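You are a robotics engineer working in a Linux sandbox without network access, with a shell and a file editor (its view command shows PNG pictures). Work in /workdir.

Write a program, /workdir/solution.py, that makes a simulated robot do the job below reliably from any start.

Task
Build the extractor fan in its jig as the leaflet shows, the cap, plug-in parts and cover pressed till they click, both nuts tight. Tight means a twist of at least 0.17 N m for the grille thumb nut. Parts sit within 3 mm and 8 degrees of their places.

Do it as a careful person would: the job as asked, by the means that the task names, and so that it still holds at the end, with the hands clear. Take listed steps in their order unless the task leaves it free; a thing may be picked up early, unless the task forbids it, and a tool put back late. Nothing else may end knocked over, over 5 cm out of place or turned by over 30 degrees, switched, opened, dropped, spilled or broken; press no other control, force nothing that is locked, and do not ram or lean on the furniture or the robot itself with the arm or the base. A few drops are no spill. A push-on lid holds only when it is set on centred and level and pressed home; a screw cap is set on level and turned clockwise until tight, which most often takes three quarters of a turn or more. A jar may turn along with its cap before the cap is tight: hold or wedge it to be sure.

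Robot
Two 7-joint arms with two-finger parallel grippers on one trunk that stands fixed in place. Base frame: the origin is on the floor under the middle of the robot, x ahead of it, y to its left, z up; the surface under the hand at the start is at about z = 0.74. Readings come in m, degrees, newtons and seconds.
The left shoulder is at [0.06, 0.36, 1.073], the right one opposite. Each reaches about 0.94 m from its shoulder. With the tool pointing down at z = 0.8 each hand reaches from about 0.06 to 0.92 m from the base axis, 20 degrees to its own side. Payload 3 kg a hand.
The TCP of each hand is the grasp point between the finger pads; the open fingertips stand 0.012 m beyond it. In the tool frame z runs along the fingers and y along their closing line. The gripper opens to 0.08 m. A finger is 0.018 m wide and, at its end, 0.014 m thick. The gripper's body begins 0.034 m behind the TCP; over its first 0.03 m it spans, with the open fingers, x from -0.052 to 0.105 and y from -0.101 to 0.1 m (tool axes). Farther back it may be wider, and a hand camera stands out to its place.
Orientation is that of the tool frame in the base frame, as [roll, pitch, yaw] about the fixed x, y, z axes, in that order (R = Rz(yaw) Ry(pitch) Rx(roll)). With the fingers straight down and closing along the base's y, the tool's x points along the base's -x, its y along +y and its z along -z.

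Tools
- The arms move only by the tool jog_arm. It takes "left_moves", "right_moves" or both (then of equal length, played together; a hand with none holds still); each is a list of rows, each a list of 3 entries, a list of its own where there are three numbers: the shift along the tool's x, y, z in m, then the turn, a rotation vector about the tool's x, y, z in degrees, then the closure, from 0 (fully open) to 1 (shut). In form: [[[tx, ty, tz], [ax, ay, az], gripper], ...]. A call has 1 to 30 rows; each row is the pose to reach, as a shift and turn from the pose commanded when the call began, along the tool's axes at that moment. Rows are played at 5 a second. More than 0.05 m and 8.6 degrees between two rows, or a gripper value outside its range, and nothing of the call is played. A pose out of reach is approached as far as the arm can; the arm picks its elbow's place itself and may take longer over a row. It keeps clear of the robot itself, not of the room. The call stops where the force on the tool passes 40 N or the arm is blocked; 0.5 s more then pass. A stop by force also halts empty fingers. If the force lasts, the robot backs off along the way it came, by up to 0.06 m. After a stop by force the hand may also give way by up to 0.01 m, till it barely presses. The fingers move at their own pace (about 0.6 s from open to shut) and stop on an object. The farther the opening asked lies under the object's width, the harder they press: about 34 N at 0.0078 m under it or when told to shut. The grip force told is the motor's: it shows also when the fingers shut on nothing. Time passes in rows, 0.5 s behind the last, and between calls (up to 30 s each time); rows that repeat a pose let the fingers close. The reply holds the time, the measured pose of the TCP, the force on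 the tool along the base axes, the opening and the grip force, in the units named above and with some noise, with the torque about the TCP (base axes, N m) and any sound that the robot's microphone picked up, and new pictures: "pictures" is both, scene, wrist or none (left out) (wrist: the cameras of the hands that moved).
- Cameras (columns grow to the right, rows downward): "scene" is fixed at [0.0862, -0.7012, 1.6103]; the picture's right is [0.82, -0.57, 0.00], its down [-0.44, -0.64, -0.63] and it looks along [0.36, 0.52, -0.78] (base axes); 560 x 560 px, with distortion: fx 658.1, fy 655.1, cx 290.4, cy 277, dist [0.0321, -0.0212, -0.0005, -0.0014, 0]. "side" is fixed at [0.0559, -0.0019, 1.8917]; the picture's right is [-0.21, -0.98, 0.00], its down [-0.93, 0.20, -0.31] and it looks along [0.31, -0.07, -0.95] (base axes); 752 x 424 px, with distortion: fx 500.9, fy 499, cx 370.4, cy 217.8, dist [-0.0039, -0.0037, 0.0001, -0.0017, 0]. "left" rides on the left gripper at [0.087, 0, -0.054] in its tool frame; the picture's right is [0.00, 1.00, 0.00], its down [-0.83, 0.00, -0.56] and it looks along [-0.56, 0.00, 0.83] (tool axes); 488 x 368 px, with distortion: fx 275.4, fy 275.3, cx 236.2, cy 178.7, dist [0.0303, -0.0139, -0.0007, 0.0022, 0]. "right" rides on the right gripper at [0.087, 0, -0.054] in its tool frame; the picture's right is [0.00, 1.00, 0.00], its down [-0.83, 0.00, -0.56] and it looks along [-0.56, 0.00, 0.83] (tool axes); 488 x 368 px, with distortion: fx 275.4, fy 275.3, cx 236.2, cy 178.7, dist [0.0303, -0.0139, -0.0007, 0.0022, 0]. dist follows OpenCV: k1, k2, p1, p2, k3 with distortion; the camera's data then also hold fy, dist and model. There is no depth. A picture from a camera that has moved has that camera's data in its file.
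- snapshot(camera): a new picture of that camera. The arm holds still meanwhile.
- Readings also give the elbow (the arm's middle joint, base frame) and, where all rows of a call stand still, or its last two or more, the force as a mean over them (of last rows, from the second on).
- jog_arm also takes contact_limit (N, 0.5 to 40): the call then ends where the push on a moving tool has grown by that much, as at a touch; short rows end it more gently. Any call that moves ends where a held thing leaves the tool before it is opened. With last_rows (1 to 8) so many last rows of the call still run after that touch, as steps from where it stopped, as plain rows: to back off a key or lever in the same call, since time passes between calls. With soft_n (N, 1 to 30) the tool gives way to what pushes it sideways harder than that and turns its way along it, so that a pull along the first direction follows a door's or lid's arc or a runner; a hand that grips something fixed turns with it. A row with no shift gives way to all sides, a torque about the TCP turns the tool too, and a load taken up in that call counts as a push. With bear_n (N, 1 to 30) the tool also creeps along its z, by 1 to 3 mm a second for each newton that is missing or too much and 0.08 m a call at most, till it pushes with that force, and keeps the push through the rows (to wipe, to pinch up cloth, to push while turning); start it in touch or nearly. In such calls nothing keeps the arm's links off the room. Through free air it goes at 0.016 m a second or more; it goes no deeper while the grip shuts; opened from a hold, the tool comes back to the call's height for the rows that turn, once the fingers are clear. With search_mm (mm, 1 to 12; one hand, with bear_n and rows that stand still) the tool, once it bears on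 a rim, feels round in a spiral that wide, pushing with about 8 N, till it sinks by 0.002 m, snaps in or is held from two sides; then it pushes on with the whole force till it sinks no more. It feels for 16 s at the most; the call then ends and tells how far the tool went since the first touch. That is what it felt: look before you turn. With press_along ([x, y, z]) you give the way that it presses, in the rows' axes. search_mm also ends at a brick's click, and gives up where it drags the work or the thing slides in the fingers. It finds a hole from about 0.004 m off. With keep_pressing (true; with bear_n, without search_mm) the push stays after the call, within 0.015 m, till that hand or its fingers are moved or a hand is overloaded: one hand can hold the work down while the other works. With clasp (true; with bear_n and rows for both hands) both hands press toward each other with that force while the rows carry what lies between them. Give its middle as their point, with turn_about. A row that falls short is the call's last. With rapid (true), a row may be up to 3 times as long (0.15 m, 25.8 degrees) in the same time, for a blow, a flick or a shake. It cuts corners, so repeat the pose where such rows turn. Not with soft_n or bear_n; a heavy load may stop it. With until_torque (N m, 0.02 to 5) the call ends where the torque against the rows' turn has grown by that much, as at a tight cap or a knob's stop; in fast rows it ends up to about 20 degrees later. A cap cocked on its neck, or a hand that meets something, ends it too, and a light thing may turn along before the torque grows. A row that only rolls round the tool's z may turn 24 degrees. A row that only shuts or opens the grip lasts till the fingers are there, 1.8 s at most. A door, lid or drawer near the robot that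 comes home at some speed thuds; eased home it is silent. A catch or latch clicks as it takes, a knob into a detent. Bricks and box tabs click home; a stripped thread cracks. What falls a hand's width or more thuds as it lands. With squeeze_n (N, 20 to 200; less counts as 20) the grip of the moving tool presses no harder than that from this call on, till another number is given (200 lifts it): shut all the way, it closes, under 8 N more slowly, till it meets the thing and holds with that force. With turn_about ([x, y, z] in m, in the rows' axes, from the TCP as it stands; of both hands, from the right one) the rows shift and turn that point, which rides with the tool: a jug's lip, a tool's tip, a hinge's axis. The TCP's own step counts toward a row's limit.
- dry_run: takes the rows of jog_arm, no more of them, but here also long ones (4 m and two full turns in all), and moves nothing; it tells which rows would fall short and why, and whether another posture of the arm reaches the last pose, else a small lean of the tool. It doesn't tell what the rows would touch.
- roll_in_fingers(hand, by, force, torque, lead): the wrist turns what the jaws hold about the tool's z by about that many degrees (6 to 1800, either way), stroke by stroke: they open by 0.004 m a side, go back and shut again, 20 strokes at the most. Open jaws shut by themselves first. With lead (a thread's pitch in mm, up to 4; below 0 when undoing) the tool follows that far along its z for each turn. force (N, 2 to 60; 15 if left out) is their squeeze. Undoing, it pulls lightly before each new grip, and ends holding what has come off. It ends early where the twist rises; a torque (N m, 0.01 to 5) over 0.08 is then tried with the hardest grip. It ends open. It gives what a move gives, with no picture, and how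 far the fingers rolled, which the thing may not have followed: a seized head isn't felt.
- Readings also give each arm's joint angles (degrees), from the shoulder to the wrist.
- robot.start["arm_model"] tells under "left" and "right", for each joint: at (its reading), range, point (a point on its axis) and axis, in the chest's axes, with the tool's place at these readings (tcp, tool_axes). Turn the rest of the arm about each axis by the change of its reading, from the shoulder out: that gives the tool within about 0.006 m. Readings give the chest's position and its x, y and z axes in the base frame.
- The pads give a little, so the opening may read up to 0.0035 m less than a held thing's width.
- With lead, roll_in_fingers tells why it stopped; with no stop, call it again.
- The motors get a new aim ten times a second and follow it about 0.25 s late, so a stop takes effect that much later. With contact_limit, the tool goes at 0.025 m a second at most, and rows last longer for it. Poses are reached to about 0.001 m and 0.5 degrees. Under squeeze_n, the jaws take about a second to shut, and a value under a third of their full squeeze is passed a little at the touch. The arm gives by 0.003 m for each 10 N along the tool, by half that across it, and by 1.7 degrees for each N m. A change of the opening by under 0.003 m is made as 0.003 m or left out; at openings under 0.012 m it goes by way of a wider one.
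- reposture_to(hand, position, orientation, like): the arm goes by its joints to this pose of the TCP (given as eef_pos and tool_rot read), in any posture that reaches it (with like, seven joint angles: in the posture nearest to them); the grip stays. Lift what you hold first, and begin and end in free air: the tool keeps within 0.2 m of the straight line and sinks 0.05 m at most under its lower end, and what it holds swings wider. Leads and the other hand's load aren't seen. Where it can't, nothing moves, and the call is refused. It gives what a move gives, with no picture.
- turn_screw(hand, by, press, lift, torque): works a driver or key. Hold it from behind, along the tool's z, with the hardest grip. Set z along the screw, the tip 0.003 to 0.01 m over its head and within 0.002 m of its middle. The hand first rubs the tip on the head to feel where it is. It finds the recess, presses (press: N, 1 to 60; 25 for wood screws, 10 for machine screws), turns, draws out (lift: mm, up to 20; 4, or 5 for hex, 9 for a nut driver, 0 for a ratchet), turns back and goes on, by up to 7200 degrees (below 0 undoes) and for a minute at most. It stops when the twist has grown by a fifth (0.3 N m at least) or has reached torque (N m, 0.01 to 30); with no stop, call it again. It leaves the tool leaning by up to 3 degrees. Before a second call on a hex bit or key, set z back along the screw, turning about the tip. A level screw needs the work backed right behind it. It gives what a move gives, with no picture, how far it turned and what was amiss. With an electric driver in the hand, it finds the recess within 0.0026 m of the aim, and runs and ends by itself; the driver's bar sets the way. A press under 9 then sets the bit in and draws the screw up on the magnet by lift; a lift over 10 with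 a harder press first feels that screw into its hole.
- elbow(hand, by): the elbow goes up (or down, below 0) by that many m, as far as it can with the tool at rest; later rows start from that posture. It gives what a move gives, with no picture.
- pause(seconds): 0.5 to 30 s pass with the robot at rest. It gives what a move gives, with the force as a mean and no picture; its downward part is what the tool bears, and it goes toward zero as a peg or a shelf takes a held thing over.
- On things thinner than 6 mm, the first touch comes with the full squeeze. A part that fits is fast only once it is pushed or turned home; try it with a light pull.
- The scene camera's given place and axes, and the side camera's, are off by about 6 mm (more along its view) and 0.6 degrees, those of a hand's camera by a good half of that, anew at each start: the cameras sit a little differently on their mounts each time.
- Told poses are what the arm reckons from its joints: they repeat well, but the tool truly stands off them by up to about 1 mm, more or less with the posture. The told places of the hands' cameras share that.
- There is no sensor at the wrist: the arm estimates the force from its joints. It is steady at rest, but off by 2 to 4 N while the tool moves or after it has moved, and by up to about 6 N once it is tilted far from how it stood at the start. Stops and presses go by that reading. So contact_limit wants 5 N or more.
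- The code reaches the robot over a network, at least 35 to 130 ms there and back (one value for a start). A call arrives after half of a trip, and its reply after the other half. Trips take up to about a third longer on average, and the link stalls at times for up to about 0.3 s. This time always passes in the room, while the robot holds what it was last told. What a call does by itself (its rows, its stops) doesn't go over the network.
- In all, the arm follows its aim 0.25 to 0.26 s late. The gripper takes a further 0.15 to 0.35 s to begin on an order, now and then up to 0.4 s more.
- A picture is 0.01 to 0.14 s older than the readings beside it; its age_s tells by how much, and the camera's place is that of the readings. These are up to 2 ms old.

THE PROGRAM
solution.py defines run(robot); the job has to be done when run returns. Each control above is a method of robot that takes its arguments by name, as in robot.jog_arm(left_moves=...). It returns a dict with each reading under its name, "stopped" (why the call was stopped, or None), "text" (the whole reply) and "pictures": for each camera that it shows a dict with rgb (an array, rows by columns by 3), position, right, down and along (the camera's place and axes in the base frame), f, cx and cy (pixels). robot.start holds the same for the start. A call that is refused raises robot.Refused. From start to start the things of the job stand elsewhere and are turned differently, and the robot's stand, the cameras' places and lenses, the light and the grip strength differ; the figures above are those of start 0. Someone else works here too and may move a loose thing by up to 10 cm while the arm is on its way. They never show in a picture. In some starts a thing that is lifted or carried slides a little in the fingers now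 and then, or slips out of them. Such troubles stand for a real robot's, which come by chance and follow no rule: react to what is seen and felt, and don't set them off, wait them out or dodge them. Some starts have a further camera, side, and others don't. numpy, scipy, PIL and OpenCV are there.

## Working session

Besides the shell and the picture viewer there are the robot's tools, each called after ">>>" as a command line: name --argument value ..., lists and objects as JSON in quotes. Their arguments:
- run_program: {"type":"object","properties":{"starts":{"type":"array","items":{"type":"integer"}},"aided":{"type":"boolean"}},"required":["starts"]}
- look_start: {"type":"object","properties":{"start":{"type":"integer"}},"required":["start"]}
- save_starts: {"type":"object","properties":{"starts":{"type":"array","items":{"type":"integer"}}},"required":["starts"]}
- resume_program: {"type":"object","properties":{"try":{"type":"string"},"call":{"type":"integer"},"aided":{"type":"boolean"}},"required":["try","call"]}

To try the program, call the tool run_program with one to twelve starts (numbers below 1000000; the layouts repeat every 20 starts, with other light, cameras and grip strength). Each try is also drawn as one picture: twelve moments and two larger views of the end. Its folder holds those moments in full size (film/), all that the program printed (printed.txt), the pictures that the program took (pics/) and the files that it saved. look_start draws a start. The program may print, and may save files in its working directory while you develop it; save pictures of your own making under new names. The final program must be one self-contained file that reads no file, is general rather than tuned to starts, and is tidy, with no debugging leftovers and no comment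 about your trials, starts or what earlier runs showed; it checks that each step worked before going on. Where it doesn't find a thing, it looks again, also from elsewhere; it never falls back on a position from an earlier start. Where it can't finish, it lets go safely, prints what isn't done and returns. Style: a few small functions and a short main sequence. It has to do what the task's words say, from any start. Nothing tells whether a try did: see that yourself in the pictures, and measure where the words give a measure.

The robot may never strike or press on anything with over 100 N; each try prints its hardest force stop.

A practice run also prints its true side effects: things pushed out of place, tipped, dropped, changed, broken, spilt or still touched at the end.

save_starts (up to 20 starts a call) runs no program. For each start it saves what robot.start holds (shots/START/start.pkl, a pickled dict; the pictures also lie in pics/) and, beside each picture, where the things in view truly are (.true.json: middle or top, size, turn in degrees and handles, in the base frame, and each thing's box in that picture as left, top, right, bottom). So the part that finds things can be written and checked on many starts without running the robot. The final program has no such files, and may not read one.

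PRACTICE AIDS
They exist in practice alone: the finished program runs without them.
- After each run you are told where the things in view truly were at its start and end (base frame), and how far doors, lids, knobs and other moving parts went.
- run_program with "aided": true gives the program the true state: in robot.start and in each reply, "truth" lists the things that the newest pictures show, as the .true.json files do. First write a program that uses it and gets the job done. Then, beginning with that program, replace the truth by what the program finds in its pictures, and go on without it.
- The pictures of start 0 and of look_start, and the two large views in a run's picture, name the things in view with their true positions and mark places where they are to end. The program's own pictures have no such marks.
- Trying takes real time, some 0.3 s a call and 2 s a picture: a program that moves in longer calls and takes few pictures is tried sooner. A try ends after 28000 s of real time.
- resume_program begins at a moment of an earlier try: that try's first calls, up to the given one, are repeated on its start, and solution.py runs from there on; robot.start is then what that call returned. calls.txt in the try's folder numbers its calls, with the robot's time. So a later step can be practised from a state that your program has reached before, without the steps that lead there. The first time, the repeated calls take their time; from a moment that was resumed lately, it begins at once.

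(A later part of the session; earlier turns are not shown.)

>>> run_program --starts '[31,32,33,41]' --aided true

```text
start 31: the program ran to its end; ended at 2275 s after 1155 calls; force stops 7, the hardest at 47 N; side effects: none; picture: runs/024_start31/film.png
truly, at the start (base frame, m): fan motor middle [0.499, 0.196, 0.775], turned -89.0 degrees; fan impeller middle [0.32, -0.01, 0.753], turned -121.0 degrees; capacitor middle [0.4, -0.4, 0.753], turned 100.0 degrees; grille spacer middle [0.591, -0.239, 0.755], turned -58.0 degrees; grille spacer middle [0.362, -0.328, 0.755], turned 68.0 degrees; fan grille middle [0.357, 0.256, 0.749], turned -96.0 degrees; shaft cap middle [0.489, 0.336, 0.747], turned 68.0 degrees; timer module middle [0.427, -0.209, 0.748], turned 40.0 degrees; damp sensor middle [0.47, -0.138, 0.748], turned -20.0 degrees; terminal block middle [0.594, -0.149, 0.747], turned 73.0 degrees; wiring cover middle [0.613, -0.385, 0.756], turned -99.0 degrees; grille thumb nut middle [0.37, -0.136, 0.747], turned 129.0 degrees; grille thumb nut middle [0.527, -0.19, 0.747], turned 59.0 degrees; fan housing middle [0.495, 0.0, 0.807], turned -90.0 degrees; extractor fan leaflet middle [0.787, -0.071, 0.873], turned -92.0 degrees
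truly, at the end (base frame, m): fan motor middle [0.495, 0.024, 0.797], turned -179.0 degrees; fan impeller middle [0.495, 0.024, 0.81], turned -137.0 degrees; capacitor middle [0.508, -0.07, 0.826], turned 99.0 degrees; grille spacer middle [0.544, -0.025, 0.828], turned 33.0 degrees; grille spacer middle [0.447, 0.075, 0.828], turned 134.0 degrees; fan grille middle [0.495, 0.025, 0.852], turned -91.0 degrees; shaft cap middle [0.495, 0.024, 0.83], turned 57.0 degrees; timer module middle [0.451, -0.069, 0.825], turned -91.0 degrees; damp sensor middle [0.478, -0.069, 0.825], turned 90.0 degrees; terminal block middle [0.539, -0.07, 0.825], turned 89.0 degrees; wiring cover middle [0.494, -0.069, 0.829], turned -91.0 degrees; grille thumb nut middle [0.544, -0.025, 0.855], turned 27.0 degrees; grille thumb nut middle [0.449, 0.096, 0.827], turned 89.0 degrees
Trying again: the damp sensor is not where it was.
Trying again: the damp sensor is not where it was.
Trying again: the damp sensor is not where it was.
Trying again: the damp sensor is not where it was.
Trying again: the fingers missed the terminal block.
Trying again: the terminal block is not where it was.
Trying again: the left hand fell short.
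Trying again: the spacer is not where it was.
Trying again: the fingers missed the spacer.
Trying again: the right hand fell short.
Trying again: the thumb nut slipped out of the fingers.
Stopped: a thumb nut did not come tight. Not fitted: thumb nut.

start 32: the program ran to its end; ended at 1468 s after 732 calls; force stops 1, the hardest at 40 N; side effects: none; picture: runs/024_start32/film.png
truly, at the start (base frame, m): fan motor middle [0.457, 0.115, 0.775], turned 130.0 degrees; fan impeller middle [0.454, 0.272, 0.753], turned -109.0 degrees; capacitor middle [0.357, -0.262, 0.753], turned -64.0 degrees; grille spacer middle [0.478, -0.303, 0.755], turned -93.0 degrees; grille spacer middle [0.633, -0.45, 0.755], turned 99.0 degrees; fan grille middle [0.619, 0.243, 0.749], turned 172.0 degrees; shaft cap middle [0.671, -0.018, 0.747], turned -52.0 degrees; timer module middle [0.397, -0.019, 0.748], turned 92.0 degrees; damp sensor middle [0.415, -0.234, 0.748], turned -139.0 degrees; terminal block middle [0.479, -0.239, 0.747], turned 53.0 degrees; wiring cover middle [0.724, -0.268, 0.756], turned -88.0 degrees; grille thumb nut middle [0.552, -0.218, 0.747], turned 116.0 degrees; grille thumb nut middle [0.436, -0.385, 0.747], turned 30.0 degrees; extractor fan leaflet middle [0.822, 0.045, 0.873], turned -91.0 degrees; fan housing middle [0.545, -0.05, 0.807], turned -90.0 degrees
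truly, at the end (base frame, m): fan motor middle [0.545, -0.025, 0.797], turned 36.0 degrees; fan impeller middle [0.545, -0.026, 0.81], turned -109.0 degrees; capacitor middle [0.56, -0.119, 0.826], turned -63.0 degrees; grille spacer middle [0.594, -0.073, 0.828], turned 0.0 degrees; grille spacer middle [0.496, 0.024, 0.828], turned -171.0 degrees; fan grille middle [0.545, -0.025, 0.852], turned 90.0 degrees; shaft cap middle [0.545, -0.025, 0.83], turned -50.0 degrees; timer module middle [0.501, -0.119, 0.825], turned -90.0 degrees; damp sensor middle [0.53, -0.119, 0.825], turned 91.0 degrees; terminal block middle [0.591, -0.119, 0.825], turned -90.0 degrees; wiring cover middle [0.546, -0.119, 0.829], turned -90.0 degrees; grille thumb nut middle [0.594, -0.074, 0.855], turned 165.0 degrees; grille thumb nut middle [0.496, 0.024, 0.855], turned 109.0 degrees
Trying again: the timer module is not where it was.
Trying again: the timer module is not where it was.
Trying again: the timer module is not where it was.

start 33: the program ran to its end; ended at 2464 s after 1754 calls; force stops 0; side effects: none; picture: runs/024_start33/film.png
truly, at the start (base frame, m): fan motor middle [0.548, 0.112, 0.775], turned 54.0 degrees; fan impeller middle [0.421, 0.385, 0.753], turned -145.0 degrees; capacitor middle [0.309, -0.387, 0.753], turned -130.0 degrees; grille spacer middle [0.403, -0.31, 0.755], turned -169.0 degrees; grille spacer middle [0.311, -0.073, 0.755], turned -144.0 degrees; fan grille middle [0.584, 0.301, 0.749], turned -161.0 degrees; shaft cap middle [0.516, 0.193, 0.747], turned -154.0 degrees; timer module middle [0.609, -0.299, 0.748], turned -5.0 degrees; damp sensor middle [0.602, -0.216, 0.748], turned 53.0 degrees;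 terminal block middle [0.424, -0.221, 0.747], turned -118.0 degrees; wiring cover middle [0.416, -0.39, 0.756], turned -63.0 degrees; grille thumb nut middle [0.557, -0.316, 0.747], turned -4.0 degrees; grille thumb nut middle [0.613, -0.153, 0.747], turned 76.0 degrees; fan housing middle [0.495, -0.05, 0.807], turned -90.0 degrees; extractor fan leaflet middle [0.768, -0.118, 0.873], turned -92.0 degrees
truly, at the end (base frame, m): fan motor middle [0.495, -0.025, 0.797], turned -8.0 degrees; fan impeller middle [0.495, -0.025, 0.81], turned -140.0 degrees; capacitor middle [0.309, -0.387, 0.753], turned -130.0 degrees; grille spacer middle [0.403, -0.31, 0.755], turned -169.0 degrees; grille spacer middle [0.311, -0.073, 0.755], turned -144.0 degrees; fan grille middle [0.584, 0.301, 0.749], turned -161.0 degrees; shaft cap middle [0.495, -0.025, 0.83], turned -156.0 degrees; timer module middle [0.45, -0.119, 0.824], turned -90.0 degrees; damp sensor middle [0.479, -0.119, 0.825], turned -1.0 degrees; terminal block middle [0.336, -0.229, 0.747], turned -90.0 degrees; wiring cover middle [0.416, -0.39, 0.756], turned -63.0 degrees; grille thumb nut middle [0.557, -0.316, 0.747], turned -4.0 degrees; grille thumb nut middle [0.613, -0.153, 0.747], turned 76.0 degrees
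Trying again: the damp sensor could not be stood upright.
Trying again: the damp sensor could not be stood upright.
Trying again: the damp sensor could not be stood upright.
Trying again: the damp sensor could not be stood upright.
Trying again: the damp sensor is not where it was.
Trying again: the timer module could not be stood upright.
Trying again: the terminal block is not where it was.
Trying again: the terminal block is not where it was.
Trying again: the terminal block is not where it was.
Trying again: the terminal block is not where it was.
Trying again: the terminal block is not where it was.
Trying again: the terminal block could not be stood upright.
Stopped: the terminal block could not be stood upright. Not fitted: terminal block, capacitor, wiring cover, spacer, spacer, grille, thumb nut, thumb nut.

start 41: the program ran to its end; ended at 1125 s after 532 calls; force stops 1, the hardest at 42 N; side effects: none; picture: runs/024_start41/film.png
truly, at the start (base frame, m): fan motor middle [0.448, 0.178, 0.775], turned 66.0 degrees; fan impeller middle [0.514, 0.332, 0.753], turned -25.0 degrees; capacitor middle [0.52, -0.308, 0.753], turned 145.0 degrees; grille spacer middle [0.399, -0.236, 0.755], turned -48.0 degrees; grille spacer middle [0.551, -0.237, 0.755], turned -151.0 degrees; fan grille middle [0.772, 0.249, 0.749], turned 28.0 degrees; shaft cap middle [0.581, 0.216, 0.747], turned -22.0 degrees; timer module middle [0.403, 0.055, 0.748], turned -4.0 degrees; damp sensor middle [0.723, -0.296, 0.748], turned 66.0 degrees; terminal block middle [0.595, -0.258, 0.747], turned 62.0 degrees; wiring cover middle [0.739, -0.013, 0.756], turned -160.0 degrees; grille thumb nut middle [0.433, -0.096, 0.747], turned -106.0 degrees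; grille thumb nut middle [0.611, -0.204, 0.747], turned -39.0 degrees; fan housing middle [0.595, -0.05, 0.807], turned -90.0 degrees
truly, at the end (base frame, m): fan motor middle [0.595, -0.025, 0.797], turned 64.0 degrees; fan impeller middle [0.596, -0.026, 0.81], turned -29.0 degrees; capacitor middle [0.608, -0.119, 0.826], turned 145.0 degrees; grille spacer middle [0.547, 0.025, 0.828], turned -136.0 degrees; grille spacer middle [0.644, -0.075, 0.828], turned -123.0 degrees; fan grille middle [0.595, -0.025, 0.852], turned 89.0 degrees; shaft cap middle [0.595, -0.025, 0.83], turned -23.0 degrees; timer module middle [0.549, -0.119, 0.825], turned -90.0 degrees; damp sensor middle [0.576, -0.119, 0.825], turned 179.0 degrees; terminal block middle [0.639, -0.12, 0.825], turned -91.0 degrees; wiring cover middle [0.594, -0.119, 0.829], turned -91.0 degrees; grille thumb nut middle [0.547, 0.024, 0.855], turned -30.0 degrees; grille thumb nut middle [0.644, -0.075, 0.855], turned 20.0 degrees
Trying again: the thumb nut is not where it was.
```

```bash
cd /workdir; grep -v "   \. " runs/024_start33/log.txt | grep -v "STOCK\|look_round\|CAL" | cut -c1-200 | sed -n '18,75p'
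```

```text
 232.1 HOME shaft cap clicked True
 232.1 PART damp sensor
 232.1 PLAN fetch 2 None 
 232.1 PLAN fetch 2 None 
 232.1 PLAN move_aside 64 right [ 602.23 -215.2   756.2 ] twist 78 pitch 10 ease 1.00 
 239.9 SIGHT v032 damp sensor like [0.88] hits [0.95 0.94] moved [-0.69  0.76] err [0.2 1.  0. ] yaw 53.0 tilt 90
 244.8 GRIP v033 damp sensor [ 0.1  -0.04 -0.36] hit 0.51 err [0.4 1.1 0.1] yaw -49.0 tilt 90
 244.8 PLAN set_down 360 right [ 601.46 -419.96  756.3 ] twist -39 pitch 10 ease 1.00 
 256.6 PLAN fetch 2 right [ 599.78 -429.76  756.82] twist 53 pitch -30 ease 1.00 
 261.5 SIGHT v034 damp sensor like [0.85] hits [0.79 0.79] moved [-0.25  1.39] err [0.5 1.7 0.2] yaw -89.0 tilt 90
 261.5 LETTER v034 damp sensor up 0 0.003
 261.5 PLAN fetch 2 None 
 261.5 PLAN move_aside 64 right [ 599.47 -419.27  754.82] twist -39 pitch -0 ease 1.00 
 267.1 SIGHT v035 damp sensor like [0.93] hits [1. 1.] moved [ 0.35 -0.82] err [0.8 0.9 0.2] yaw -89.0 tilt 90
 272.0 GRIP v036 damp sensor [-0.23 -0.   -0.08] hit 0.5 err [1.1 1.  0.2] yaw 101.0 tilt 90
 272.0 PLAN set_down 360 right [ 599.64 -420.    754.63] twist -39 pitch -0 ease 1.00 
 280.2 PLAN fetch 2 None 
 280.2 PLAN move_aside 64 right [ 600.09 -420.09  754.82] twist -39 pitch -0 ease 1.00 
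 281.9 SIGHT v037 damp sensor like [0.92] hits [0.97 0.97] moved [-0.37  0.52] err [0.7 1.4 0.2] yaw -90.0 tilt 90
 287.0 GRIP v038 damp sensor [-0.17  0.   -0.07] hit 0.5 err [0.9 0.4 0.2] yaw -105.0 tilt 90
 287.0 PLAN set_down 360 right [ 599.38 -420.    754.95] twist -39 pitch -0 ease 1.00 
 295.5 PLAN fetch 2 None 
 295.5 PLAN move_aside 64 right [ 600.15 -420.49  754.82] twist -39 pitch -0 ease 1.00 
 297.3 SIGHT v039 damp sensor like [0.94] hits [0.98 0.98] moved [-0.25  0.53] err [0.9 1.  0.2] yaw -90.0 tilt 90
 302.3 GRIP v040 damp sensor [ 0.15 -0.   -0.35] hit 0.48 err [0.8 0.9 0.2] yaw 122.0 tilt 90
 302.3 PLAN set_down 360 right [ 600.13 -420.    754.45] twist -39 pitch -0 ease 1.00 
 310.6 PLAN fetch 2 None 
 310.6 PLAN move_aside 64 right [ 599.88 -420.19  754.82] twist -39 pitch -0 ease 1.00 
 312.3 SIGHT v041 damp sensor like [0.93] hits [0.98 0.98] moved [-0.26  0.52] err [0.6 1.3 0.2] yaw -90.0 tilt 90
 317.8 GRIP v042 damp sensor [ 0.07  0.   -0.06] hit 0.52 err [0.6 0.1 0.2] yaw -172.0 tilt 90
 317.8 PLAN set_down 360 right [ 600.06 -420.    754.63] twist -39 pitch -0 ease 1.00 
 326.3 PLAN fetch 2 None 
 326.3 PLAN move_aside 64 right [ 600.62 -419.99  754.82] twist -39 pitch -0 ease 1.00 
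 328.0 SIGHT v043 damp sensor like [0.94] hits [0.91 0.98] moved [0.21 0.49] err [0.8 0.5 0.2] yaw -90.0 tilt 90
 333.1 GRIP v044 damp sensor [0.37 0.   0.03] hit 0.5 err [0.5 0.8 0.2] yaw 7.0 tilt 90
 333.1 PLAN set_down 360 right [ 600.22 -420.    754.55] twist -39 pitch -0 ease 1.00 
 341.4 PLAN fetch 2 None 
 341.4 PLAN move_aside 64 right [ 600.28 -420.09  754.82] twist -39 pitch -0 ease 1.00 
 343.1 SIGHT v045 damp sensor like [0.94] hits [1. 1.] moved [0.39 0.43] err [0.7 1.3 0.2] yaw -90.0 tilt 90
 348.0 GRIP v046 damp sensor [ 0.29 -0.01 -0.04] hit 0.51 err [0.4 0.2 0.2] yaw -125.0 tilt 90
 348.0 PLAN set_down 360 right [ 600.83 -419.99  755.03] twist -39 pitch -0 ease 1.00 
 356.4 PLAN fetch 2 None 
 356.4 PLAN move_aside 64 right [ 600.17 -420.41  754.82] twist -39 pitch -0 ease 1.00 
 358.2 SIGHT v047 damp sensor like [0.9] hits [0.98 1.  ] moved [-0.06  0.77] err [0.1 1.4 0.2] yaw -90.0 tilt 90
 363.0 GRIP v048 damp sensor [0.01 0.   0.17] hit 0.52 err [1.1 0.1 0.2] yaw -78.0 tilt 90
 363.0 PLAN set_down 360 right [ 599.89 -420.    754.8 ] twist -39 pitch -0 ease 1.00 
 371.4 PLAN fetch 2 None 
 371.4 PLAN move_aside 64 right [ 600.21 -420.42  754.82] twist -39 pitch -0 ease 1.00 
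 373.2 SIGHT v049 damp sensor like [0.94] hits [1. 1.] moved [0.2  0.42] err [0.4 1.  0.2] yaw -91.0 tilt 90
 378.0 GRIP v050 damp sensor [ 0.26 -0.04  0.21] hit 0.51 err [1.2 0.9 0.2] yaw 98.0 tilt 90
 378.0 PLAN set_down 360 right [ 600.63 -419.96  754.77] twist -39 pitch -0 ease 1.00 
 386.6 PLAN fetch 2 None 
 386.6 PLAN move_aside 64 right [ 600.16 -420.04  754.82] twist -39 pitch -0 ease 1.00 
 388.3 SIGHT v051 damp sensor like [0.9] hits [0.77 0.77] moved [-0.03  0.54] err [1.1 1.5 0.2] yaw -90.0 tilt 90
 393.4 GRIP v052 damp sensor [-0.05  0.   -0.28] hit 0.5 err [ 1.2 -0.   0.2] yaw -5.0 tilt 90
 393.4 PLAN set_down 360 right [ 599.9  -420.    754.71] twist -39 pitch -0 ease 1.00 
 402.1 PLAN fetch 2 None 
 402.1 PLAN move_aside 64 right [ 600.61 -419.9   754.82] twist -38 pitch -0 ease 1.00 
```

```bash
cd /workdir && for s in 31 32 41; do echo == $s; grep -v "   \. " runs/024_start$s/log.txt | grep -B2 "SETBACK" | grep -v "^--" | cut -c1-220; done; grep -h LETTER runs/024_*/log.txt | awk '{print $NF, $4, $(NF-1)}' | sort | awk '{printf "%s; ", $0}'
```

```text
== 31
 240.3 PLAN sliding_plan 360 right [ 490.35 -191.76  768.53] twist 24 pitch -0 ease 1.00 then ease 1.00 twist 36
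 244.3 SIGHT v033 damp sensor like [-1.] hits [0. 0. 0. 0.] moved [0. 0.] err [ 16.3 -51.8   0.6] yaw -20.0 tilt 90
 244.3 SETBACK Setback the damp sensor is not where it was
 315.9 PLAN sliding_plan 360 right [ 493.23 -187.44  767.77] twist 33 pitch -0 ease 1.00 then ease 1.00 twist 46
 319.6 SIGHT v045 damp sensor like [-1.] hits [0. 0. 0. 0.] moved [0. 0.] err [ 16.2 -45.4  -0.1] yaw -20.0 tilt 90
 319.6 SETBACK Setback the damp sensor is not where it was
 363.4 PLAN sliding_plan 360 left [ 478.09 -143.86  769.15] twist 5 pitch 10 ease 1.00 then ease 1.00 twist 18
 375.3 SIGHT v056 damp sensor like [-1.] hits [0.15 0.12 0.3  0.17] moved [0. 0.] err [ 1.1  0.2 -0.1] yaw -20.0 tilt 90
 375.3 SETBACK Setback the damp sensor is not where it was
 465.8 PLAN fetch 2 left [ 348.29 -207.69  756.47] twist 87 pitch -30 ease 1.00 
 473.5 SIGHT v068 damp sensor like [-1.] hits [0.   0.   0.   0.08] moved [0. 0.] err [-103.2  -65.    -0.1] yaw -22.0 tilt 90
 473.5 SETBACK Setback the damp sensor is not where it was
 836.9 SIGHT v101 terminal block like [0.83] hits [0.83 0.79] moved [-1.86  1.7 ] err [-0.2  0.1  1.2] yaw -90.0 tilt 90
 836.9 LETTER v101 terminal block up 0 0.254
 842.4 SETBACK Setback the fingers missed the terminal block
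 902.5 PLAN fetch 2 right [ 503.1  -484.72  757.82] twist -122 pitch -30 ease 0.93 
 907.5 SIGHT v112 terminal block like [0.4  0.4  0.25] hits [0.55 0.52 0.54 0.19] moved [0. 0.] err [ 0.6 -1.8  1.2] yaw -90.0 tilt 90
 907.5 SETBACK Setback the terminal block is not where it was
1174.3 PART spacer
1179.8 PLAN fetch 96 left [ 358.12 -330.02  774.32] twist 112 pitch -0 ease 0.60 then ease 1.00 twist -8
1186.0 SETBACK Setback the left hand fell short
1302.3 PLAN fetch 96 right [ 413.56 -413.01  773.75] twist -36 pitch -0 ease 0.45 then ease 1.00 twist -3
1306.0 SIGHT v152 spacer like [-0.44] hits [0. 0. 0. 0.] moved [0. 0.] err [ 44.6 -73.    8.8] yaw 35.0 tilt 90
1306.0 SETBACK Setback the spacer is not where it was
1379.4 PLAN fetch 2 right [ 521.63 -396.7   757.25] twist -40 pitch -30 ease 0.96 
1385.4 SIGHT v165 spacer like [0.66] hits [0.86 0.86] moved [-0.15  0.63] err [ 0.5 -0.1  1.5] yaw 90.0 tilt 90
1390.6 SETBACK Setback the fingers missed the spacer
1815.0 SIGHT v190 thumb nut like [0.77] hits [0.93 0.94] moved [0.09 1.45] err [0.8 0.7 0.8] yaw 58.0 tilt 0
1819.9 GRIP v191 thumb nut [-0.15 -0.11  0.  ] hit 0.75 err [0.9 0.3 0.8] yaw 58.0 tilt 0
1821.3 SETBACK Setback the thumb nut slipped out of the fingers
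1884.2 HAND v204 thumb nut housing [0.1  1.09 0.41 0.88] held [-0.03 -0.03  0.5  -0.    0.49  0.  ] hits 1.0 0.52 err [ 0.1 -4.  -0.7] yaw -77.0 tilt 180
1895.5 HAND v205 thumb nut housing [-0.03  0.11  0.33  0.06] held [-0.05 -0.04 -2.27 -0.    2.04  0.  ] hits 1.0 0.66 err [ 0.5 -4.   1.2] yaw -77.0 tilt 172
2269.7 SETBACK Stuck a thumb nut did not come tight
== 32
 358.0 PLAN fetch 2 right [388.39 -17.89 757.41] twist -89 pitch -30 ease 1.00 
 362.7 SIGHT v044 timer module like [-0.41] hits [0.03 0.07 0.1  0.35] moved [0. 0.] err [42.5 50.5  0.5] yaw 94.0 tilt 90
 362.7 SETBACK Setback the timer module is not where it was
 468.5 PLAN fetch 2 left [417.45 180.64 757.41] twist -108 pitch -30 ease 1.00 
 476.7 SIGHT v059 timer module like [-1.] hits [0.77 0.78 0.78 0.41] moved [0. 0.] err [1.4 0.6 0.8] yaw 90.0 tilt 90
 476.7 SETBACK Setback the timer module is not where it was
 548.2 PLAN fetch 2 right [415.95 181.66 757.41] twist 76 pitch -30 ease 1.00 
 553.4 SIGHT v071 timer module like [-1.] hits [0.78 0.76 0.8  0.39] moved [0. 0.] err [-0.1  2.   0.8] yaw 90.0 tilt 90
 553.4 SETBACK Setback the timer module is not where it was
== 41
 660.1 PLAN move_aside 384 right [ 611.66 -204.93  759.27] twist 29 pitch -30 ease 1.00 
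 664.8 SIGHT v064 thumb nut like [0.54 0.55 0.59] hits [0.86 0.35 0.35 0.37] moved [0. 0.] err [0.7 1.6 0.3] yaw -39.0 tilt 0
 664.8 SETBACK Setback the thumb nut is not where it was
0.003 damp -0; 0.003 damp 0; 0.005 terminal -0; 0.005 terminal -0; 0.006 damp -0; 0.006 terminal -0; 0.006 terminal 0; 0.006 terminal 0; 0.007 damp -0; 0.007 timer 0; 0.008 damp 0; 0.009 terminal -0; 0.010 damp -0; 0.010 terminal -0; 0.010 timer -0; 0.011 terminal -0; 0.012 terminal -0; 0.012 terminal -0; 0.013 timer -0; 0.016 timer -0; 0.018 terminal -0; 0.020 terminal 0; 0.021 timer -0; 0.022 terminal -0; 0.024 timer 0; 0.036 timer -0; 0.037 timer 0; 0.039 timer 0; 0.049 timer -0; 0.050 timer -0; 0.052 timer 1; 0.057 timer 1; 0.089 timer 1; 0.099 timer 1; 0.105 timer 1; 0.114 damp 1; 0.114 damp 1; 0.115 terminal 1; 0.122 terminal 1; 0.126 damp 0; 0.126 timer 1; 0.139 damp 1; 0.144 damp 0; 0.144 terminal 1; 0.155 damp -0; 0.161 damp 1; 0.165 timer -0; 0.168 timer 0; 0.184 timer 0; 0.198 timer 0; 0.201 damp 0; 0.216 terminal -0; 0.226 timer 0; 0.228 terminal -0; 0.243 terminal -0; 0.254 terminal 0; 
```

```bash
cd /workdir && show(){ awk -v a=$2 -v b=$3 '$1>=a && $1<=b' runs/$1/log.txt | grep -v "STOCK\|look_over\|sliding_plan.*None" | sed 's/stopped in row/st/; s/the commanded pose.*//' | cut -c1-${4:-235}; }; show 024_start31 226 244; echo; show 024_start31 836 843; echo; show 024_start31 1174 1187 300;  echo; show 024_start31 1255 1306 200; echo; grep slide runs/024_start41/log.txt runs/024_start32/log.txt | cut -c1-200
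```

```text
 229.2    . r go<route<approach            [ 466.4 -142.6  848.9] [179.9, 20.1, -110.0] w0.0 F [-0.5, -0.1, -1.5] miss [-2.  -0.6 -1.3] q [ 42  10 -10 147  65  15 -99] 
 230.1    . r go<route<approach            [ 468.5 -141.8  816.4] [179.8, 19.7, -110.0] w0.0 F [-0.5, -1.2, -0.2] miss [0.1 0.2 0.5] q [  43   16  -10  144   75   15 -109] 
 230.9    . r stay<view<sight              [ 468.4 -142.5  816.2] [179.8, 19.6, -110.0] w0.0 F [-0.4, -1.0, -0.2] miss [-0.  -0.5  0.2] q [  43   16  -10  144   75   15 -109] 
 230.9 SIGHT v032 damp sensor like [0.86] hits [0.98 0.98] moved [0.03 0.78] err [-0.2  0.6  0.6] yaw -20.0 tilt 90
 232.5    . r go<slide<move_aside          [ 468.2 -141.1  781.1] [179.8, 19.6, -110.5] w0.0 F [-1.6, -2.6, 0.8] miss [-0.2  0.1  0.2] q [  41   23   -7  140   86   14 -119] 
 234.2    . r feel<slide<move_aside        [ 468.3 -140.6  770.6] [179.8, 19.6, -110.5] w0.0 F [-2.5, -1.8, 4.4] miss [-0.1  0.6  3.7] q [  40   25   -6  139   89   14 -122] st 5 (right hand): the force on the tool changed by as much a
 236.9    . r slide<move_aside<fetch       [ 488.9 -195.5  754.8] [179.8, 20.2, -110.5] w7.9 F [-1.0, 0.0, -1.5] miss [-15.   74.4 -15.8] q [  34   27   -9  138   90   18 -130] st 11 (right hand): the force on the tool passed its limit
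 239.1    . r stay<ease_off<slide          [ 488.9 -195.6  754.7] [179.9, 20.2, -110.4] w0.0 F [-1.2, -0.4, 1.5] miss [ 0.  -0.1 -0.1] q [  34   27   -9  138   90   18 -130] 
 240.3    . r go<slide<move_aside          [ 487.9 -195.7  784.4] [179.9, 20.2, -110.4] w0.0 F [-0.3, -1.6, -2.6] miss [-1.  -0.2 -0.3] q [  36   22  -10  141   83   18 -123] 
 240.3 PLAN fetch 2 None 
 240.3 PLAN fetch 2 None 
 240.3 PLAN move_aside 64 None 
 240.3 PLAN sliding_plan 360 right [ 490.35 -191.76  768.53] twist 24 pitch -0 ease 1.00 then ease 1.00 twist 36
 241.7    . r go<route<approach            [ 488.8 -194.9  798.9] [179.9, 20.2, -110.4] w0.0 F [-1.4, -1.9, -1.9] miss [ 0.1  0.7 -0.5] q [  36   19  -11  142   78   18 -119] 
 243.5    . r go<route<approach            [ 490.7 -192.4  812.9] [-179.9, -0.2, -90.0] w0.0 F [-1.1, -1.3, -1.6] miss [ 0.4 -0.6 -0.6] q [ 55  19 -30 143  25  22 -87] 

 836.1    . r go<route<approach            [ 494.5 -493.5  803. ] [179.8, 30.1, 179.4] w35.1 F [-2.7, 0.1, 0.0] miss [-0.   0.1  0.2] q [ 107  -40 -123  154   34  -33  -65] 
 836.9    . r stay<view<sight              [ 494.4 -493.6  803. ] [179.9, 30.1, 179.4] w35.1 F [-2.9, -0.5, -0.1] miss [-0.1 -0.1  0.1] q [ 107  -40 -123  154   34  -33  -65] 
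 836.9 SIGHT v101 terminal block like [0.83] hits [0.83 0.79] moved [-1.86  1.7 ] err [-0.2  0.1  1.2] yaw -90.0 tilt 90
 836.9 LETTER v101 terminal block up 0 0.254
 837.8    . r go<take<fetch                [ 492.6 -492.2  783.1] [179.8, 30.1, 179.3] w35.1 F [-0.7, 1.0, 2.1] miss [-0.1 -0.3  0.3] q [ 117  -38 -137  155   17  -33  -48] 
 839.2    . r feel<take<fetch              [ 492.8 -491.9  770.7] [179.8, 30.0, 179.5] w35.1 F [-0.9, 1.6, 1.7] miss [ 0.1 -0.  12.9] q [ 129  -35 -152  155    2  -33  -32] right hand out of reach, approached as far as the arm can: row
 840.8    . r stay<set_fingers<take        [ 492.8 -491.9  770.7] [179.8, 30.1, 179.5] w0.0 F [-0.8, 1.6, 1.6] miss [ 0.1 -0.  12.9] q [ 129  -35 -152  155    2  -33  -32] 
 842.4    . r stay<set_fingers<take        [ 492.8 -491.9  770.7] [179.8, 30.1, 179.5] w36.0 F [-0.8, 1.7, 1.7] miss [ 0.1 -0.  12.9] q [ 129  -35 -152  155    2  -33  -32] 
 842.4 SETBACK Setback the fingers missed the terminal block

1174.3    . r go<press_home<press_home     [544.6 -24.  875.4] [179.9, 0.1, -89.8] w7.6 F [-0.2, 0.5, -2.2] miss [ 0.3 -0.1 -0.4] q [ 32  23   3 119  -2  38 -54] 
1174.3 HOME spacer clicked False
1174.3 PART spacer
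1175.1    . r go<route<park                [544.6 -24.  895.8] [180.0, 0.1, -89.8] w7.6 F [-1.3, -0.2, -2.4] miss [ 0.3 -0.1  0. ] q [ 31  21   4 119  -2  41 -54] 
1178.7    . r go<route<park                [ 449.4 -539.7 1100.3] [-179.8, 0.1, 179.6] w7.6 F [-1.2, 1.2, -0.9] miss [-0.6  0.3  0.3] q [ -1 -24 -22 137 -10  65 -16] 
1179.8    . l raise_elbow<choose<fetch     [ 450.5  539.8 1099. ] [-179.9, 0.0, 179.9] w26.0 F [0.7, 1.0, 0.2] miss [ 0.5 -0.3 -0.8] q [ 119   26 -148  137   15   66  -37] left hand out of reach, approached as far as the arm can: row 1
1179.8 PLAN fetch 96 left [ 358.12 -330.02  774.32] twist 112 pitch -0 ease 0.60 then ease 1.00 twist -8
1184.8    . l go<route<approach            [561.4 -68.9 954.1] [-179.9, 0.0, 180.0] w26.0 F [-0.3, 0.4, -0.5] miss [-0.1 -0.4  0. ] q [ 164  -62 -101   96  -63   78   74] 
1186.0    . l go<route<approach            [556.7 -77.8 951.9] [-179.9, 0.1, -179.9] w26.0 F [1.1, 1.6, -0.5] miss [198.6 252.2  56.1] q [164 -76 -91  94 -76  88  78] left hand out of reach, approached as far as the arm can: row 1 (row 1: joint 1 at its end (1 is at the shoulder); short by 0.03 m an
1186.0 SETBACK Setback the left hand fell short

1255.2    . l raise_elbow<choose<fetch     [ 714.7   98.6 1071. ] [180.0, -18.0, 1.0] w26.0 F [0.7, 0.3, -0.2] miss [ 0.6 -0.4 -0.5] q [ 161  -28 -130   96  -37   54 -135] left hand out of reach, appr
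1255.2 DRY no left hand would fall short: row 2, 3, 4, 5, 6 (row 2: joint 1 at its end (1 is at the shoulder); short by 0.123 m and 33.0 degrees; another posture of the arm reaches the last pose) left
1256.2    . l raise_elbow<choose<fetch     [ 714.7   98.6 1071. ] [180.0, -18.0, 1.0] w26.0 F [0.7, 0.3, -0.2] miss [ 0.6 -0.4 -0.5] q [ 161  -28 -130   96  -37   54 -135] left hand out of reach, appr
1256.2 DRY no left hand would fall short: row 2, 3, 4, 5, 6, 7 (row 2: joint 1 at its end (1 is at the shoulder); short by 0.093 m and 31.0 degrees; another posture of the arm reaches the last pose) l
1257.2    . l raise_elbow<choose<fetch     [ 714.7   98.6 1071. ] [180.0, -18.0, 1.0] w26.0 F [0.7, 0.3, -0.1] miss [ 0.6 -0.4 -0.5] q [ 161  -28 -130   96  -37   54 -135] left hand out of reach, appr
1257.2 DRY no left hand would fall short: row 2, 3, 4, 5, 6 (row 2: joint 1 at its end (1 is at the shoulder); short by 0.034 m and 4.0 degrees; another posture of the arm reaches the last pose) left 
1257.2 PLAN fetch 96 None 
1258.2    . l raise_elbow<choose<move_aside [ 714.7   98.5 1071. ] [180.0, -18.0, 1.0] w26.0 F [0.7, 0.3, -0.2] miss [ 0.6 -0.5 -0.5] q [ 161  -28 -130   96  -37   54 -135] left hand out of reach, app
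1258.2 DRY no left hand would fall short: row 2, 3, 4, 5, 6 (row 2: joint 1 at its end (1 is at the shoulder); short by 0.028 m and 2.0 degrees; another posture of the arm reaches the last pose) left 
1259.2    . l raise_elbow<choose<move_aside [ 714.7   98.6 1071. ] [180.0, -18.0, 1.0] w26.0 F [0.7, 0.3, -0.2] miss [ 0.6 -0.4 -0.5] q [ 161  -28 -130   96  -37   54 -135] left hand out of reach, app
1259.2 DRY no left hand would fall short: row 2, 3, 4, 5, 6 (row 2: joint 1 at its end (1 is at the shoulder); short by 0.099 m and 15.0 degrees; another posture of the arm reaches the last pose) left
1260.2    . l raise_elbow<choose<move_aside [ 714.7   98.6 1071. ] [180.0, -18.0, 1.0] w26.0 F [0.7, 0.3, -0.1] miss [ 0.6 -0.4 -0.5] q [ 161  -28 -130   96  -37   54 -135] left hand out of reach, app
1260.2 DRY no left hand would fall short: row 2, 3, 4, 5, 6 (row 2: joint 1 at its end (1 is at the shoulder); short by 0.104 m and 18.0 degrees; another posture of the arm reaches the last pose) left
1261.2    . l raise_elbow<choose<move_aside [ 714.7   98.6 1071. ] [180.0, -18.0, 1.0] w26.0 F [0.8, 0.2, -0.2] miss [ 0.6 -0.4 -0.5] q [ 161  -28 -130   96  -37   54 -135] left hand out of reach, app
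1261.2 DRY no left hand would fall short: row 2, 3, 4, 5, 6 (row 2: joint 1 at its end (1 is at the shoulder); short by 0.109 m and 22.0 degrees; another posture of the arm reaches the last pose) left
1262.2    . l raise_elbow<choose<move_aside [ 714.7   98.5 1071. ] [180.0, -18.0, 1.0] w26.0 F [0.7, 0.3, -0.2] miss [ 0.6 -0.5 -0.5] q [ 161  -28 -130   96  -37   54 -135] left hand out of reach, app
1262.2 DRY no left hand would fall short: row 2, 3, 4, 5, 6 (row 2: joint 1 at its end (1 is at the shoulder); short by 0.114 m and 26.0 degrees; another posture of the arm reaches the last pose) left
1263.2    . l raise_elbow<choose<move_aside [ 714.7   98.5 1071. ] [180.0, -18.0, 1.0] w26.0 F [0.7, 0.3, -0.2] miss [ 0.6 -0.5 -0.5] q [ 161  -28 -130   96  -37   54 -135] left hand out of reach, app
1263.2 DRY no left hand would fall short: row 2, 3, 4, 5, 6 (row 2: joint 1 at its end (1 is at the shoulder); short by 0.012 m and 1.0 degrees; another posture of the arm reaches the last pose) left 
1264.2    . l raise_elbow<choose<move_aside [ 714.7   98.5 1071. ] [180.0, -18.0, 1.0] w26.0 F [0.8, 0.3, -0.2] miss [ 0.6 -0.5 -0.5] q [ 161  -28 -130   96  -37   54 -135] left hand out of reach, app
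1264.2 DRY no left hand would fall short: row 2, 3, 4, 5, 6 (row 2: joint 1 at its end (1 is at the shoulder); short by 0.022 m and 1.0 degrees; another posture of the arm reaches the last pose) left 
1265.2    . l raise_elbow<choose<move_aside [ 714.7   98.5 1071. ] [180.0, -18.0, 1.0] w26.0 F [0.7, 0.3, -0.2] miss [ 0.6 -0.5 -0.5] q [ 161  -28 -130   96  -37   54 -135] left hand out of reach, app
1265.2 DRY no left hand would fall short: row 2, 3, 4, 5, 6 (row 2: joint 1 at its end (1 is at the shoulder); short by 0.032 m and 1.0 degrees; another posture of the arm reaches the last pose) left 
1266.2    . l raise_elbow<choose<move_aside [ 714.7   98.5 1071. ] [180.0, -18.0, 1.0] w26.0 F [0.7, 0.3, -0.2] miss [ 0.6 -0.5 -0.5] q [ 161  -28 -130   96  -37   54 -135] left hand out of reach, app
1266.2 DRY no left hand would fall short: row 2, 3, 4, 5, 6 (row 2: joint 1 at its end (1 is at the shoulder); short by 0.094 m and 10.0 degrees; another posture of the arm reaches the last pose) left
1267.3    . l raise_elbow<choose<move_aside [ 714.7   98.6 1071. ] [180.0, -18.0, 1.0] w26.0 F [0.8, 0.3, -0.2] miss [ 0.6 -0.4 -0.5] q [ 161  -28 -130   96  -37   54 -135] left hand out of reach, app
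1267.3 DRY no left hand would fall short: row 2, 3, 4, 5, 6 (row 2: joint 1 at its end (1 is at the shoulder); short by 0.098 m and 13.0 degrees; another posture of the arm reaches the last pose) left
1268.3    . l raise_elbow<choose<move_aside [ 714.7   98.6 1071. ] [180.0, -18.0, 1.0] w26.0 F [0.7, 0.3, -0.2] miss [ 0.6 -0.4 -0.5] q [ 161  -28 -130   96  -37   54 -135] left hand out of reach, app
1268.3 DRY no left hand would fall short: row 2, 3, 4, 5, 6 (row 2: joint 1 at its end (1 is at the shoulder); short by 0.102 m and 16.0 degrees; another posture of the arm reaches the last pose) left
1269.2    . l raise_elbow<choose<move_aside [ 714.7   98.6 1071. ] [180.0, -18.0, 1.0] w26.0 F [0.8, 0.3, -0.2] miss [ 0.6 -0.4 -0.5] q [ 161  -28 -130   96  -37   54 -135] left hand out of reach, app
1269.2 DRY no left hand would fall short: row 2, 3, 4, 5, 6 (row 2: joint 1 at its end (1 is at the shoulder); short by 0.101 m and 19.0 degrees; another posture of the arm reaches the last pose) left
1270.2    . l raise_elbow<choose<move_aside [ 714.7   98.5 1071. ] [180.0, -18.0, 1.0] w26.0 F [0.8, 0.3, -0.2] miss [ 0.6 -0.5 -0.5] q [ 161  -28 -130   96  -37   54 -135] left hand out of reach, app
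1270.2 DRY no left hand would fall short: row 2, 3, 4, 5, 6 (row 2: joint 1 at its end (1 is at the shoulder); short by 0.11 m and 23.0 degrees; another posture of the arm reaches the last pose) left 
1271.2    . l raise_elbow<choose<move_aside [ 714.7   98.6 1071. ] [180.0, -18.0, 1.0] w26.0 F [0.8, 0.2, -0.2] miss [ 0.6 -0.4 -0.5] q [ 161  -28 -130   96  -37   54 -135] left hand out of reach, app
1271.2 DRY no left hand would fall short: row 2, 3, 4, 5, 6 (row 2: joint 1 at its end (1 is at the shoulder); short by 0.114 m and 26.0 degrees; another posture of the arm reaches the last pose) left
1272.2    . l raise_elbow<choose<move_aside [ 714.7   98.6 1071. ] [180.0, -18.0, 1.0] w26.0 F [0.7, 0.3, -0.2] miss [ 0.6 -0.4 -0.5] q [ 161  -28 -130   96  -37   54 -135] left hand out of reach, app
1272.2 DRY no left hand would fall short: row 2, 3, 4, 5, 6 (row 2: joint 1 at its end (1 is at the shoulder); short by 0.119 m and 30.0 degrees; another posture of the arm reaches the last pose) left
1273.2    . l raise_elbow<choose<move_aside [ 714.7   98.6 1071. ] [180.0, -18.0, 1.0] w26.0 F [0.8, 0.3, -0.2] miss [ 0.6 -0.4 -0.5] q [ 161  -28 -130   96  -37   54 -135] left hand out of reach, app
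1273.2 DRY no left hand would fall short: row 2, 3, 4, 5, 6, 7 (row 2: joint 1 at its end (1 is at the shoulder); short by 0.079 m and 22.0 degrees; another posture of the arm reaches the last pose) l
1274.2    . l raise_elbow<choose<move_aside [ 714.7   98.5 1071. ] [180.0, -18.0, 1.0] w26.0 F [0.8, 0.3, -0.2] miss [ 0.6 -0.5 -0.5] q [ 161  -28 -130   96  -37   54 -135] left hand out of reach, app
1274.2 DRY no left hand would fall short: row 2, 3, 4, 5, 6 (row 2: joint 1 at its end (1 is at the shoulder); short by 0.036 m and 2.0 degrees; another posture of the arm reaches the last pose) left 
1275.2    . l raise_elbow<choose<move_aside [ 714.7   98.5 1071. ] [180.0, -18.0, 1.0] w26.0 F [0.8, 0.3, -0.2] miss [ 0.6 -0.5 -0.5] q [ 161  -28 -130   96  -37   54 -135] left hand out of reach, app
1275.2 DRY no left hand would fall short: row 3, 4, 5, 6 (row 3: joint 1 at its end (1 is at the shoulder); short by 0.115 m and 9.0 degrees; another posture of the arm reaches the last pose) left [ 3
1276.2    . l raise_elbow<choose<move_aside [ 714.7   98.5 1071. ] [180.0, -18.0, 1.0] w26.0 F [0.7, 0.3, -0.3] miss [ 0.6 -0.5 -0.5] q [ 161  -28 -130   96  -37   54 -135] left hand out of reach, app
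1276.2 DRY no left hand would fall short: row 2, 3, 4, 5, 6 (row 2: joint 1 at its end (1 is at the shoulder); short by 0.008 m and 0.0 degrees; another posture of the arm reaches the last pose) left 
1277.2    . l raise_elbow<choose<move_aside [ 714.7   98.6 1071. ] [180.0, -18.0, 1.0] w26.0 F [0.7, 0.4, -0.2] miss [ 0.6 -0.4 -0.5] q [ 161  -28 -130   96  -37   54 -135] left hand out of reach, app
1277.2 DRY no left hand would fall short: row 2, 3, 4, 5, 6 (row 2: joint 1 at its end (1 is at the shoulder); short by 0.022 m and 1.0 degrees; another posture of the arm reaches the last pose) left 
1278.2    . l raise_elbow<choose<move_aside [ 714.7   98.6 1071. ] [180.0, -18.0, 1.0] w26.0 F [0.8, 0.3, -0.3] miss [ 0.6 -0.4 -0.5] q [ 161  -28 -130   96  -37   54 -135] left hand out of reach, app
1278.2 DRY no left hand would fall short: row 2, 3, 4, 5, 6 (row 2: joint 1 at its end (1 is at the shoulder); short by 0.099 m and 12.0 degrees; another posture of the arm reaches the last pose) left
1279.3    . l raise_elbow<choose<move_aside [ 714.7   98.5 1071. ] [180.0, -18.0, 1.0] w26.0 F [0.8, 0.3, -0.2] miss [ 0.6 -0.5 -0.5] q [ 161  -28 -130   96  -37   54 -135] left hand out of reach, app
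1279.3 DRY no left hand would fall short: row 2, 3, 4, 5, 6 (row 2: joint 1 at its end (1 is at the shoulder); short by 0.102 m and 15.0 degrees; another posture of the arm reaches the last pose) left
1280.3    . l raise_elbow<choose<move_aside [ 714.7   98.5 1071. ] [180.0, -18.0, 1.0] w26.0 F [0.7, 0.3, -0.3] miss [ 0.6 -0.5 -0.5] q [ 161  -28 -130   96  -37   54 -135] left hand out of reach, app
1280.3 DRY no left hand would fall short: row 2, 3, 4, 5, 6 (row 2: joint 1 at its end (1 is at the shoulder); short by 0.118 m and 30.0 degrees; another posture of the arm reaches the last pose) left
1281.3    . l raise_elbow<choose<move_aside [ 714.7   98.6 1071. ] [180.0, -18.0, 1.0] w26.0 F [0.8, 0.3, -0.2] miss [ 0.6 -0.4 -0.5] q [ 161  -28 -130   96  -37   54 -135] left hand out of reach, app
1281.3 DRY no left hand would fall short: row 2, 3, 4, 5, 6 (row 2: joint 1 at its end (1 is at the shoulder); short by 0.104 m and 17.0 degrees; another posture of the arm reaches the last pose) left
1282.3    . l raise_elbow<choose<move_aside [ 714.7   98.6 1071. ] [180.0, -18.0, 1.0] w26.0 F [0.7, 0.4, -0.3] miss [ 0.6 -0.4 -0.5] q [ 161  -28 -130   96  -37   54 -135] left hand out of reach, app
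1282.3 DRY no left hand would fall short: row 2, 3, 4, 5, 6 (row 2: joint 1 at its end (1 is at the shoulder); short by 0.108 m and 20.0 degrees; another posture of the arm reaches the last pose) left
1282.3 PLAN move_aside 384 None 
1287.2    . l go<route<park                [ 525.6  488.7 1094.1] [179.6, -3.5, 144.5] w26.0 F [3.2, 0.0, -0.6] miss [-1.3 -0.5 -0.2] q [ 118   16 -135  127    9   66  -58] 
1288.8    . l go<route<park                [ 449.5  538.9 1100.1] [-179.9, 0.4, -179.6] w26.0 F [1.5, 0.0, -0.3] miss [-0.5 -1.1  0.1] q [ 112   29 -142  137   19   67  -40] 
1288.8 PLAN sliding_plan 360 right [ 361.81 -329.98  785.11] twist -41 pitch 20 ease 0.58 then ease 1.00 twist -21
1291.4    . r go<route<approach            [ 361.9 -330.6  830. ] [-179.9, -20.1, -169.9] w0.0 F [-1.5, -0.9, -1.6] miss [ 0.1 -0.6 -0.1] q [ 20   0 -14 160  -2  40  -2] 
1292.2    . r stay<view<sight              [ 361.7 -330.4  830.4] [-180.0, -20.0, -169.9] w0.0 F [-1.1, -0.2, -2.3] miss [-0.1 -0.3  0.3] q [ 20   0 -14 160  -2  40  -2] 
1292.2 SIGHT v151 spacer like [0.76] hits [1. 1.] moved [0.34 0.4 ] err [ 1.1 -0.3  0.8] yaw 70.0 tilt 0
1293.0    . r go<slide<move_aside          [ 361.7 -330.2  795.1] [-180.0, -20.1, -169.9] w0.0 F [-2.2, 0.2, -1.1] miss [-0.5 -0.6 -0. ] q [ 20   8 -13 159   1  33  -4] 
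1294.8    . r feel<slide<move_aside        [ 362.7 -330.2  784.2] [-180.0, -20.0, -169.9] w0.0 F [-0.9, 0.2, -0.1] miss [ 0.5 -0.6  3.1] q [ 20  10 -13 159   2  31  -5] st 5 (right hand): the force on
1298.9    . r slide<move_aside<fetch       [ 417.6 -411.8  754.5] [179.9, -20.0, -169.9] w5.6 F [-0.2, 0.7, -1.4] miss [-10.1  26.  -29.7] q [ 11  22 -16 148   2  31 -16] st 18 (right hand): the force
1301.1    . r stay<ease_off<slide          [ 417.6 -412.3  754.5] [-180.0, -19.9, -169.9] w0.0 F [-0.6, -1.6, 1.3] miss [ 0.  -0.5  0. ] q [ 11  22 -16 148   2  31 -16] 
1302.3    . r go<slide<move_aside          [ 416.6 -411.8  783.3] [179.9, -20.0, -169.9] w0.0 F [0.0, -0.1, -2.7] miss [-1.   0.  -1.2] q [ 12  16 -17 149   0  35 -15] 
1302.3 PLAN fetch 96 right [ 413.56 -413.01  773.75] twist -36 pitch -0 ease 0.45 then ease 1.00 twist -3
1303.8    . r go<route<approach            [ 417.1 -411.5  803.8] [179.9, -20.0, -169.9] w24.0 F [0.0, 0.6, -2.7] miss [-0.2  0.3 -1.3] q [ 13  12 -18 150  -2  38 -14] 
1305.2    . r go<route<approach            [ 413.2 -412.7  818.3] [179.9, 0.0, -179.8] w24.0 F [0.4, 0.1, -0.9] miss [-0.4  0.3 -0.5] q [ 11   4 -18 163   6  13 -13] 
1306.0    . r stay<view<sight              [ 413.1 -412.5  818.1] [179.9, -0.1, -179.7] w24.0 F [0.4, 0.0, -0.9] miss [-0.4  0.4 -0.5] q [ 11   4 -18 163   6  13 -13] 
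1306.0 SIGHT v152 spacer like [-0.44] hits [0. 0. 0. 0.] moved [0. 0.] err [ 44.6 -73.    8.8] yaw 35.0 tilt 90
1306.0 SETBACK Setback the spacer is not where it was

runs/024_start41/log.txt: 460.2    . l go<slide<move_aside          [737.9 -15.8 794.9] [-180.0, 0.1, -175.1] w0.0 F [-3.2, 0.7, -0.1] miss [-0.6 -0.7  0.2] q [28 63  2 60 -2 57 35] 
runs/024_start41/log.txt: 462.1    . l feel<slide<move_aside        [738.8 -16.5 785.6] [-180.0, 0.1, -175.2] w0.0 F [-1.3, 0.7, -0.5] miss [ 0.3 -1.4  4.9] q [28 65  2 58 -2 57 35] stopped in row 5 (
runs/024_start41/log.txt: 465.6    . l slide<move_aside<fetch       [765.3  78.5 785.4] [-179.8, 0.4, -175.2] w0.0 F [-1.2, -5.0, 6.1] miss [ 1.  -3.  -0.2] q [21 60  2 67 -2 52 27] 
runs/024_start41/log.txt: 467.8    . l stay<ease_off<slide          [764.1  80.5 785.5] [-180.0, 0.1, -175.2] w0.0 F [-0.2, -2.7, 1.9] miss [-0.2 -1.  -0.1] q [21 60  2 68 -2 52 27] 
runs/024_start41/log.txt: 469.0    . l go<slide<move_aside          [764.7  80.9 814. ] [-180.0, 0.1, -175.2] w0.0 F [-1.8, -0.4, -0.7] miss [ 0.4 -0.6 -1.5] q [20 57  2 69 -2 54 27] 
runs/024_start41/log.txt: 477.4    . l go<slide<move_aside          [763.5  78.9 796. ] [-179.9, -9.8, 30.1] w0.0 F [-1.8, 1.6, -1.3] miss [-0.3 -0.  -0.1] q [   8   58   20   75  -34   48 -108] 
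runs/024_start41/log.txt: 479.1    . l feel<slide<move_aside        [764.1  78.6 786.9] [-179.9, -9.8, 30.1] w0.0 F [-1.8, 0.7, 1.9] miss [ 0.3 -0.3  4.8] q [   8   59   20   74  -35   47 -108] stoppe
runs/024_start41/log.txt: 483.7    . l slide<move_aside<fetch       [671.3 171.7 786.6] [179.7, -10.0, 30.1] w0.0 F [1.0, -2.4, 6.7] miss [ 1.5 -2.  -0.3] q [  -1   41   19  109  -39   30 -104] 
runs/024_start41/log.txt: 484.4    . l slide<move_aside<fetch       [666.6 176.4 786.5] [179.8, -10.0, 30.1] w0.0 F [0.9, -3.1, 5.3] miss [ 1.7 -1.5 -0.4] q [  -2   40   19  110  -40   30 -104] 
runs/024_start41/log.txt: 486.6    . l stay<ease_off<slide          [664.5 177.5 786.6] [-179.9, -9.8, 30.1] w0.0 F [0.0, -1.3, 0.7] miss [-0.4 -0.4 -0.3] q [  -2   40   19  110  -39   30 -104] 
runs/024_start41/log.txt: 487.8    . l go<slide<move_aside          [664.3 177.6 815.7] [-179.9, -9.8, 30.1] w0.0 F [-2.7, -0.8, -2.0] miss [-0.6 -0.3 -0.9] q [  -3   36   21  112  -37   32 -105] 
runs/024_start32/log.txt: 186.8    . l go<slide<move_aside          [672.5 -19.2 777.5] [179.9, -10.0, -169.9] w0.0 F [-1.2, -1.3, -2.2] miss [ 0.2  0.3 -0.5] q [27 58  5 72  2 58 39] 
runs/024_start32/log.txt: 188.7    . l feel<slide<move_aside        [673.7 -19.9 767.1] [179.9, -10.0, -169.9] w0.0 F [-0.9, -1.0, 0.6] miss [ 1.4 -0.4  3.1] q [27 59  5 70  2 58 39] stopped in row 5 
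runs/024_start32/log.txt: 192.4    . l slide<move_aside<fetch       [677.   74.9 767. ] [-179.6, -10.0, -169.9] w2.2 F [-0.9, -3.1, 1.2] miss [  4.  -39.2  -0.1] q [20 51  4 85  3 52 31] stopped in ro
runs/024_start32/log.txt: 194.5    . l stay<ease_off<slide          [676.9  74.6 767. ] [-179.7, -9.9, -169.9] w0.0 F [-1.0, -2.2, 0.6] miss [-0.1 -0.3  0. ] q [20 51  4 85  3 52 31] 
runs/024_start32/log.txt: 195.7    . l go<slide<move_aside          [676.6  74.6 796.9] [-179.7, -9.9, -169.9] w0.0 F [-0.6, -2.9, 0.9] miss [-0.4 -0.3 -0.1] q [20 48  4 87  3 54 32] 
```

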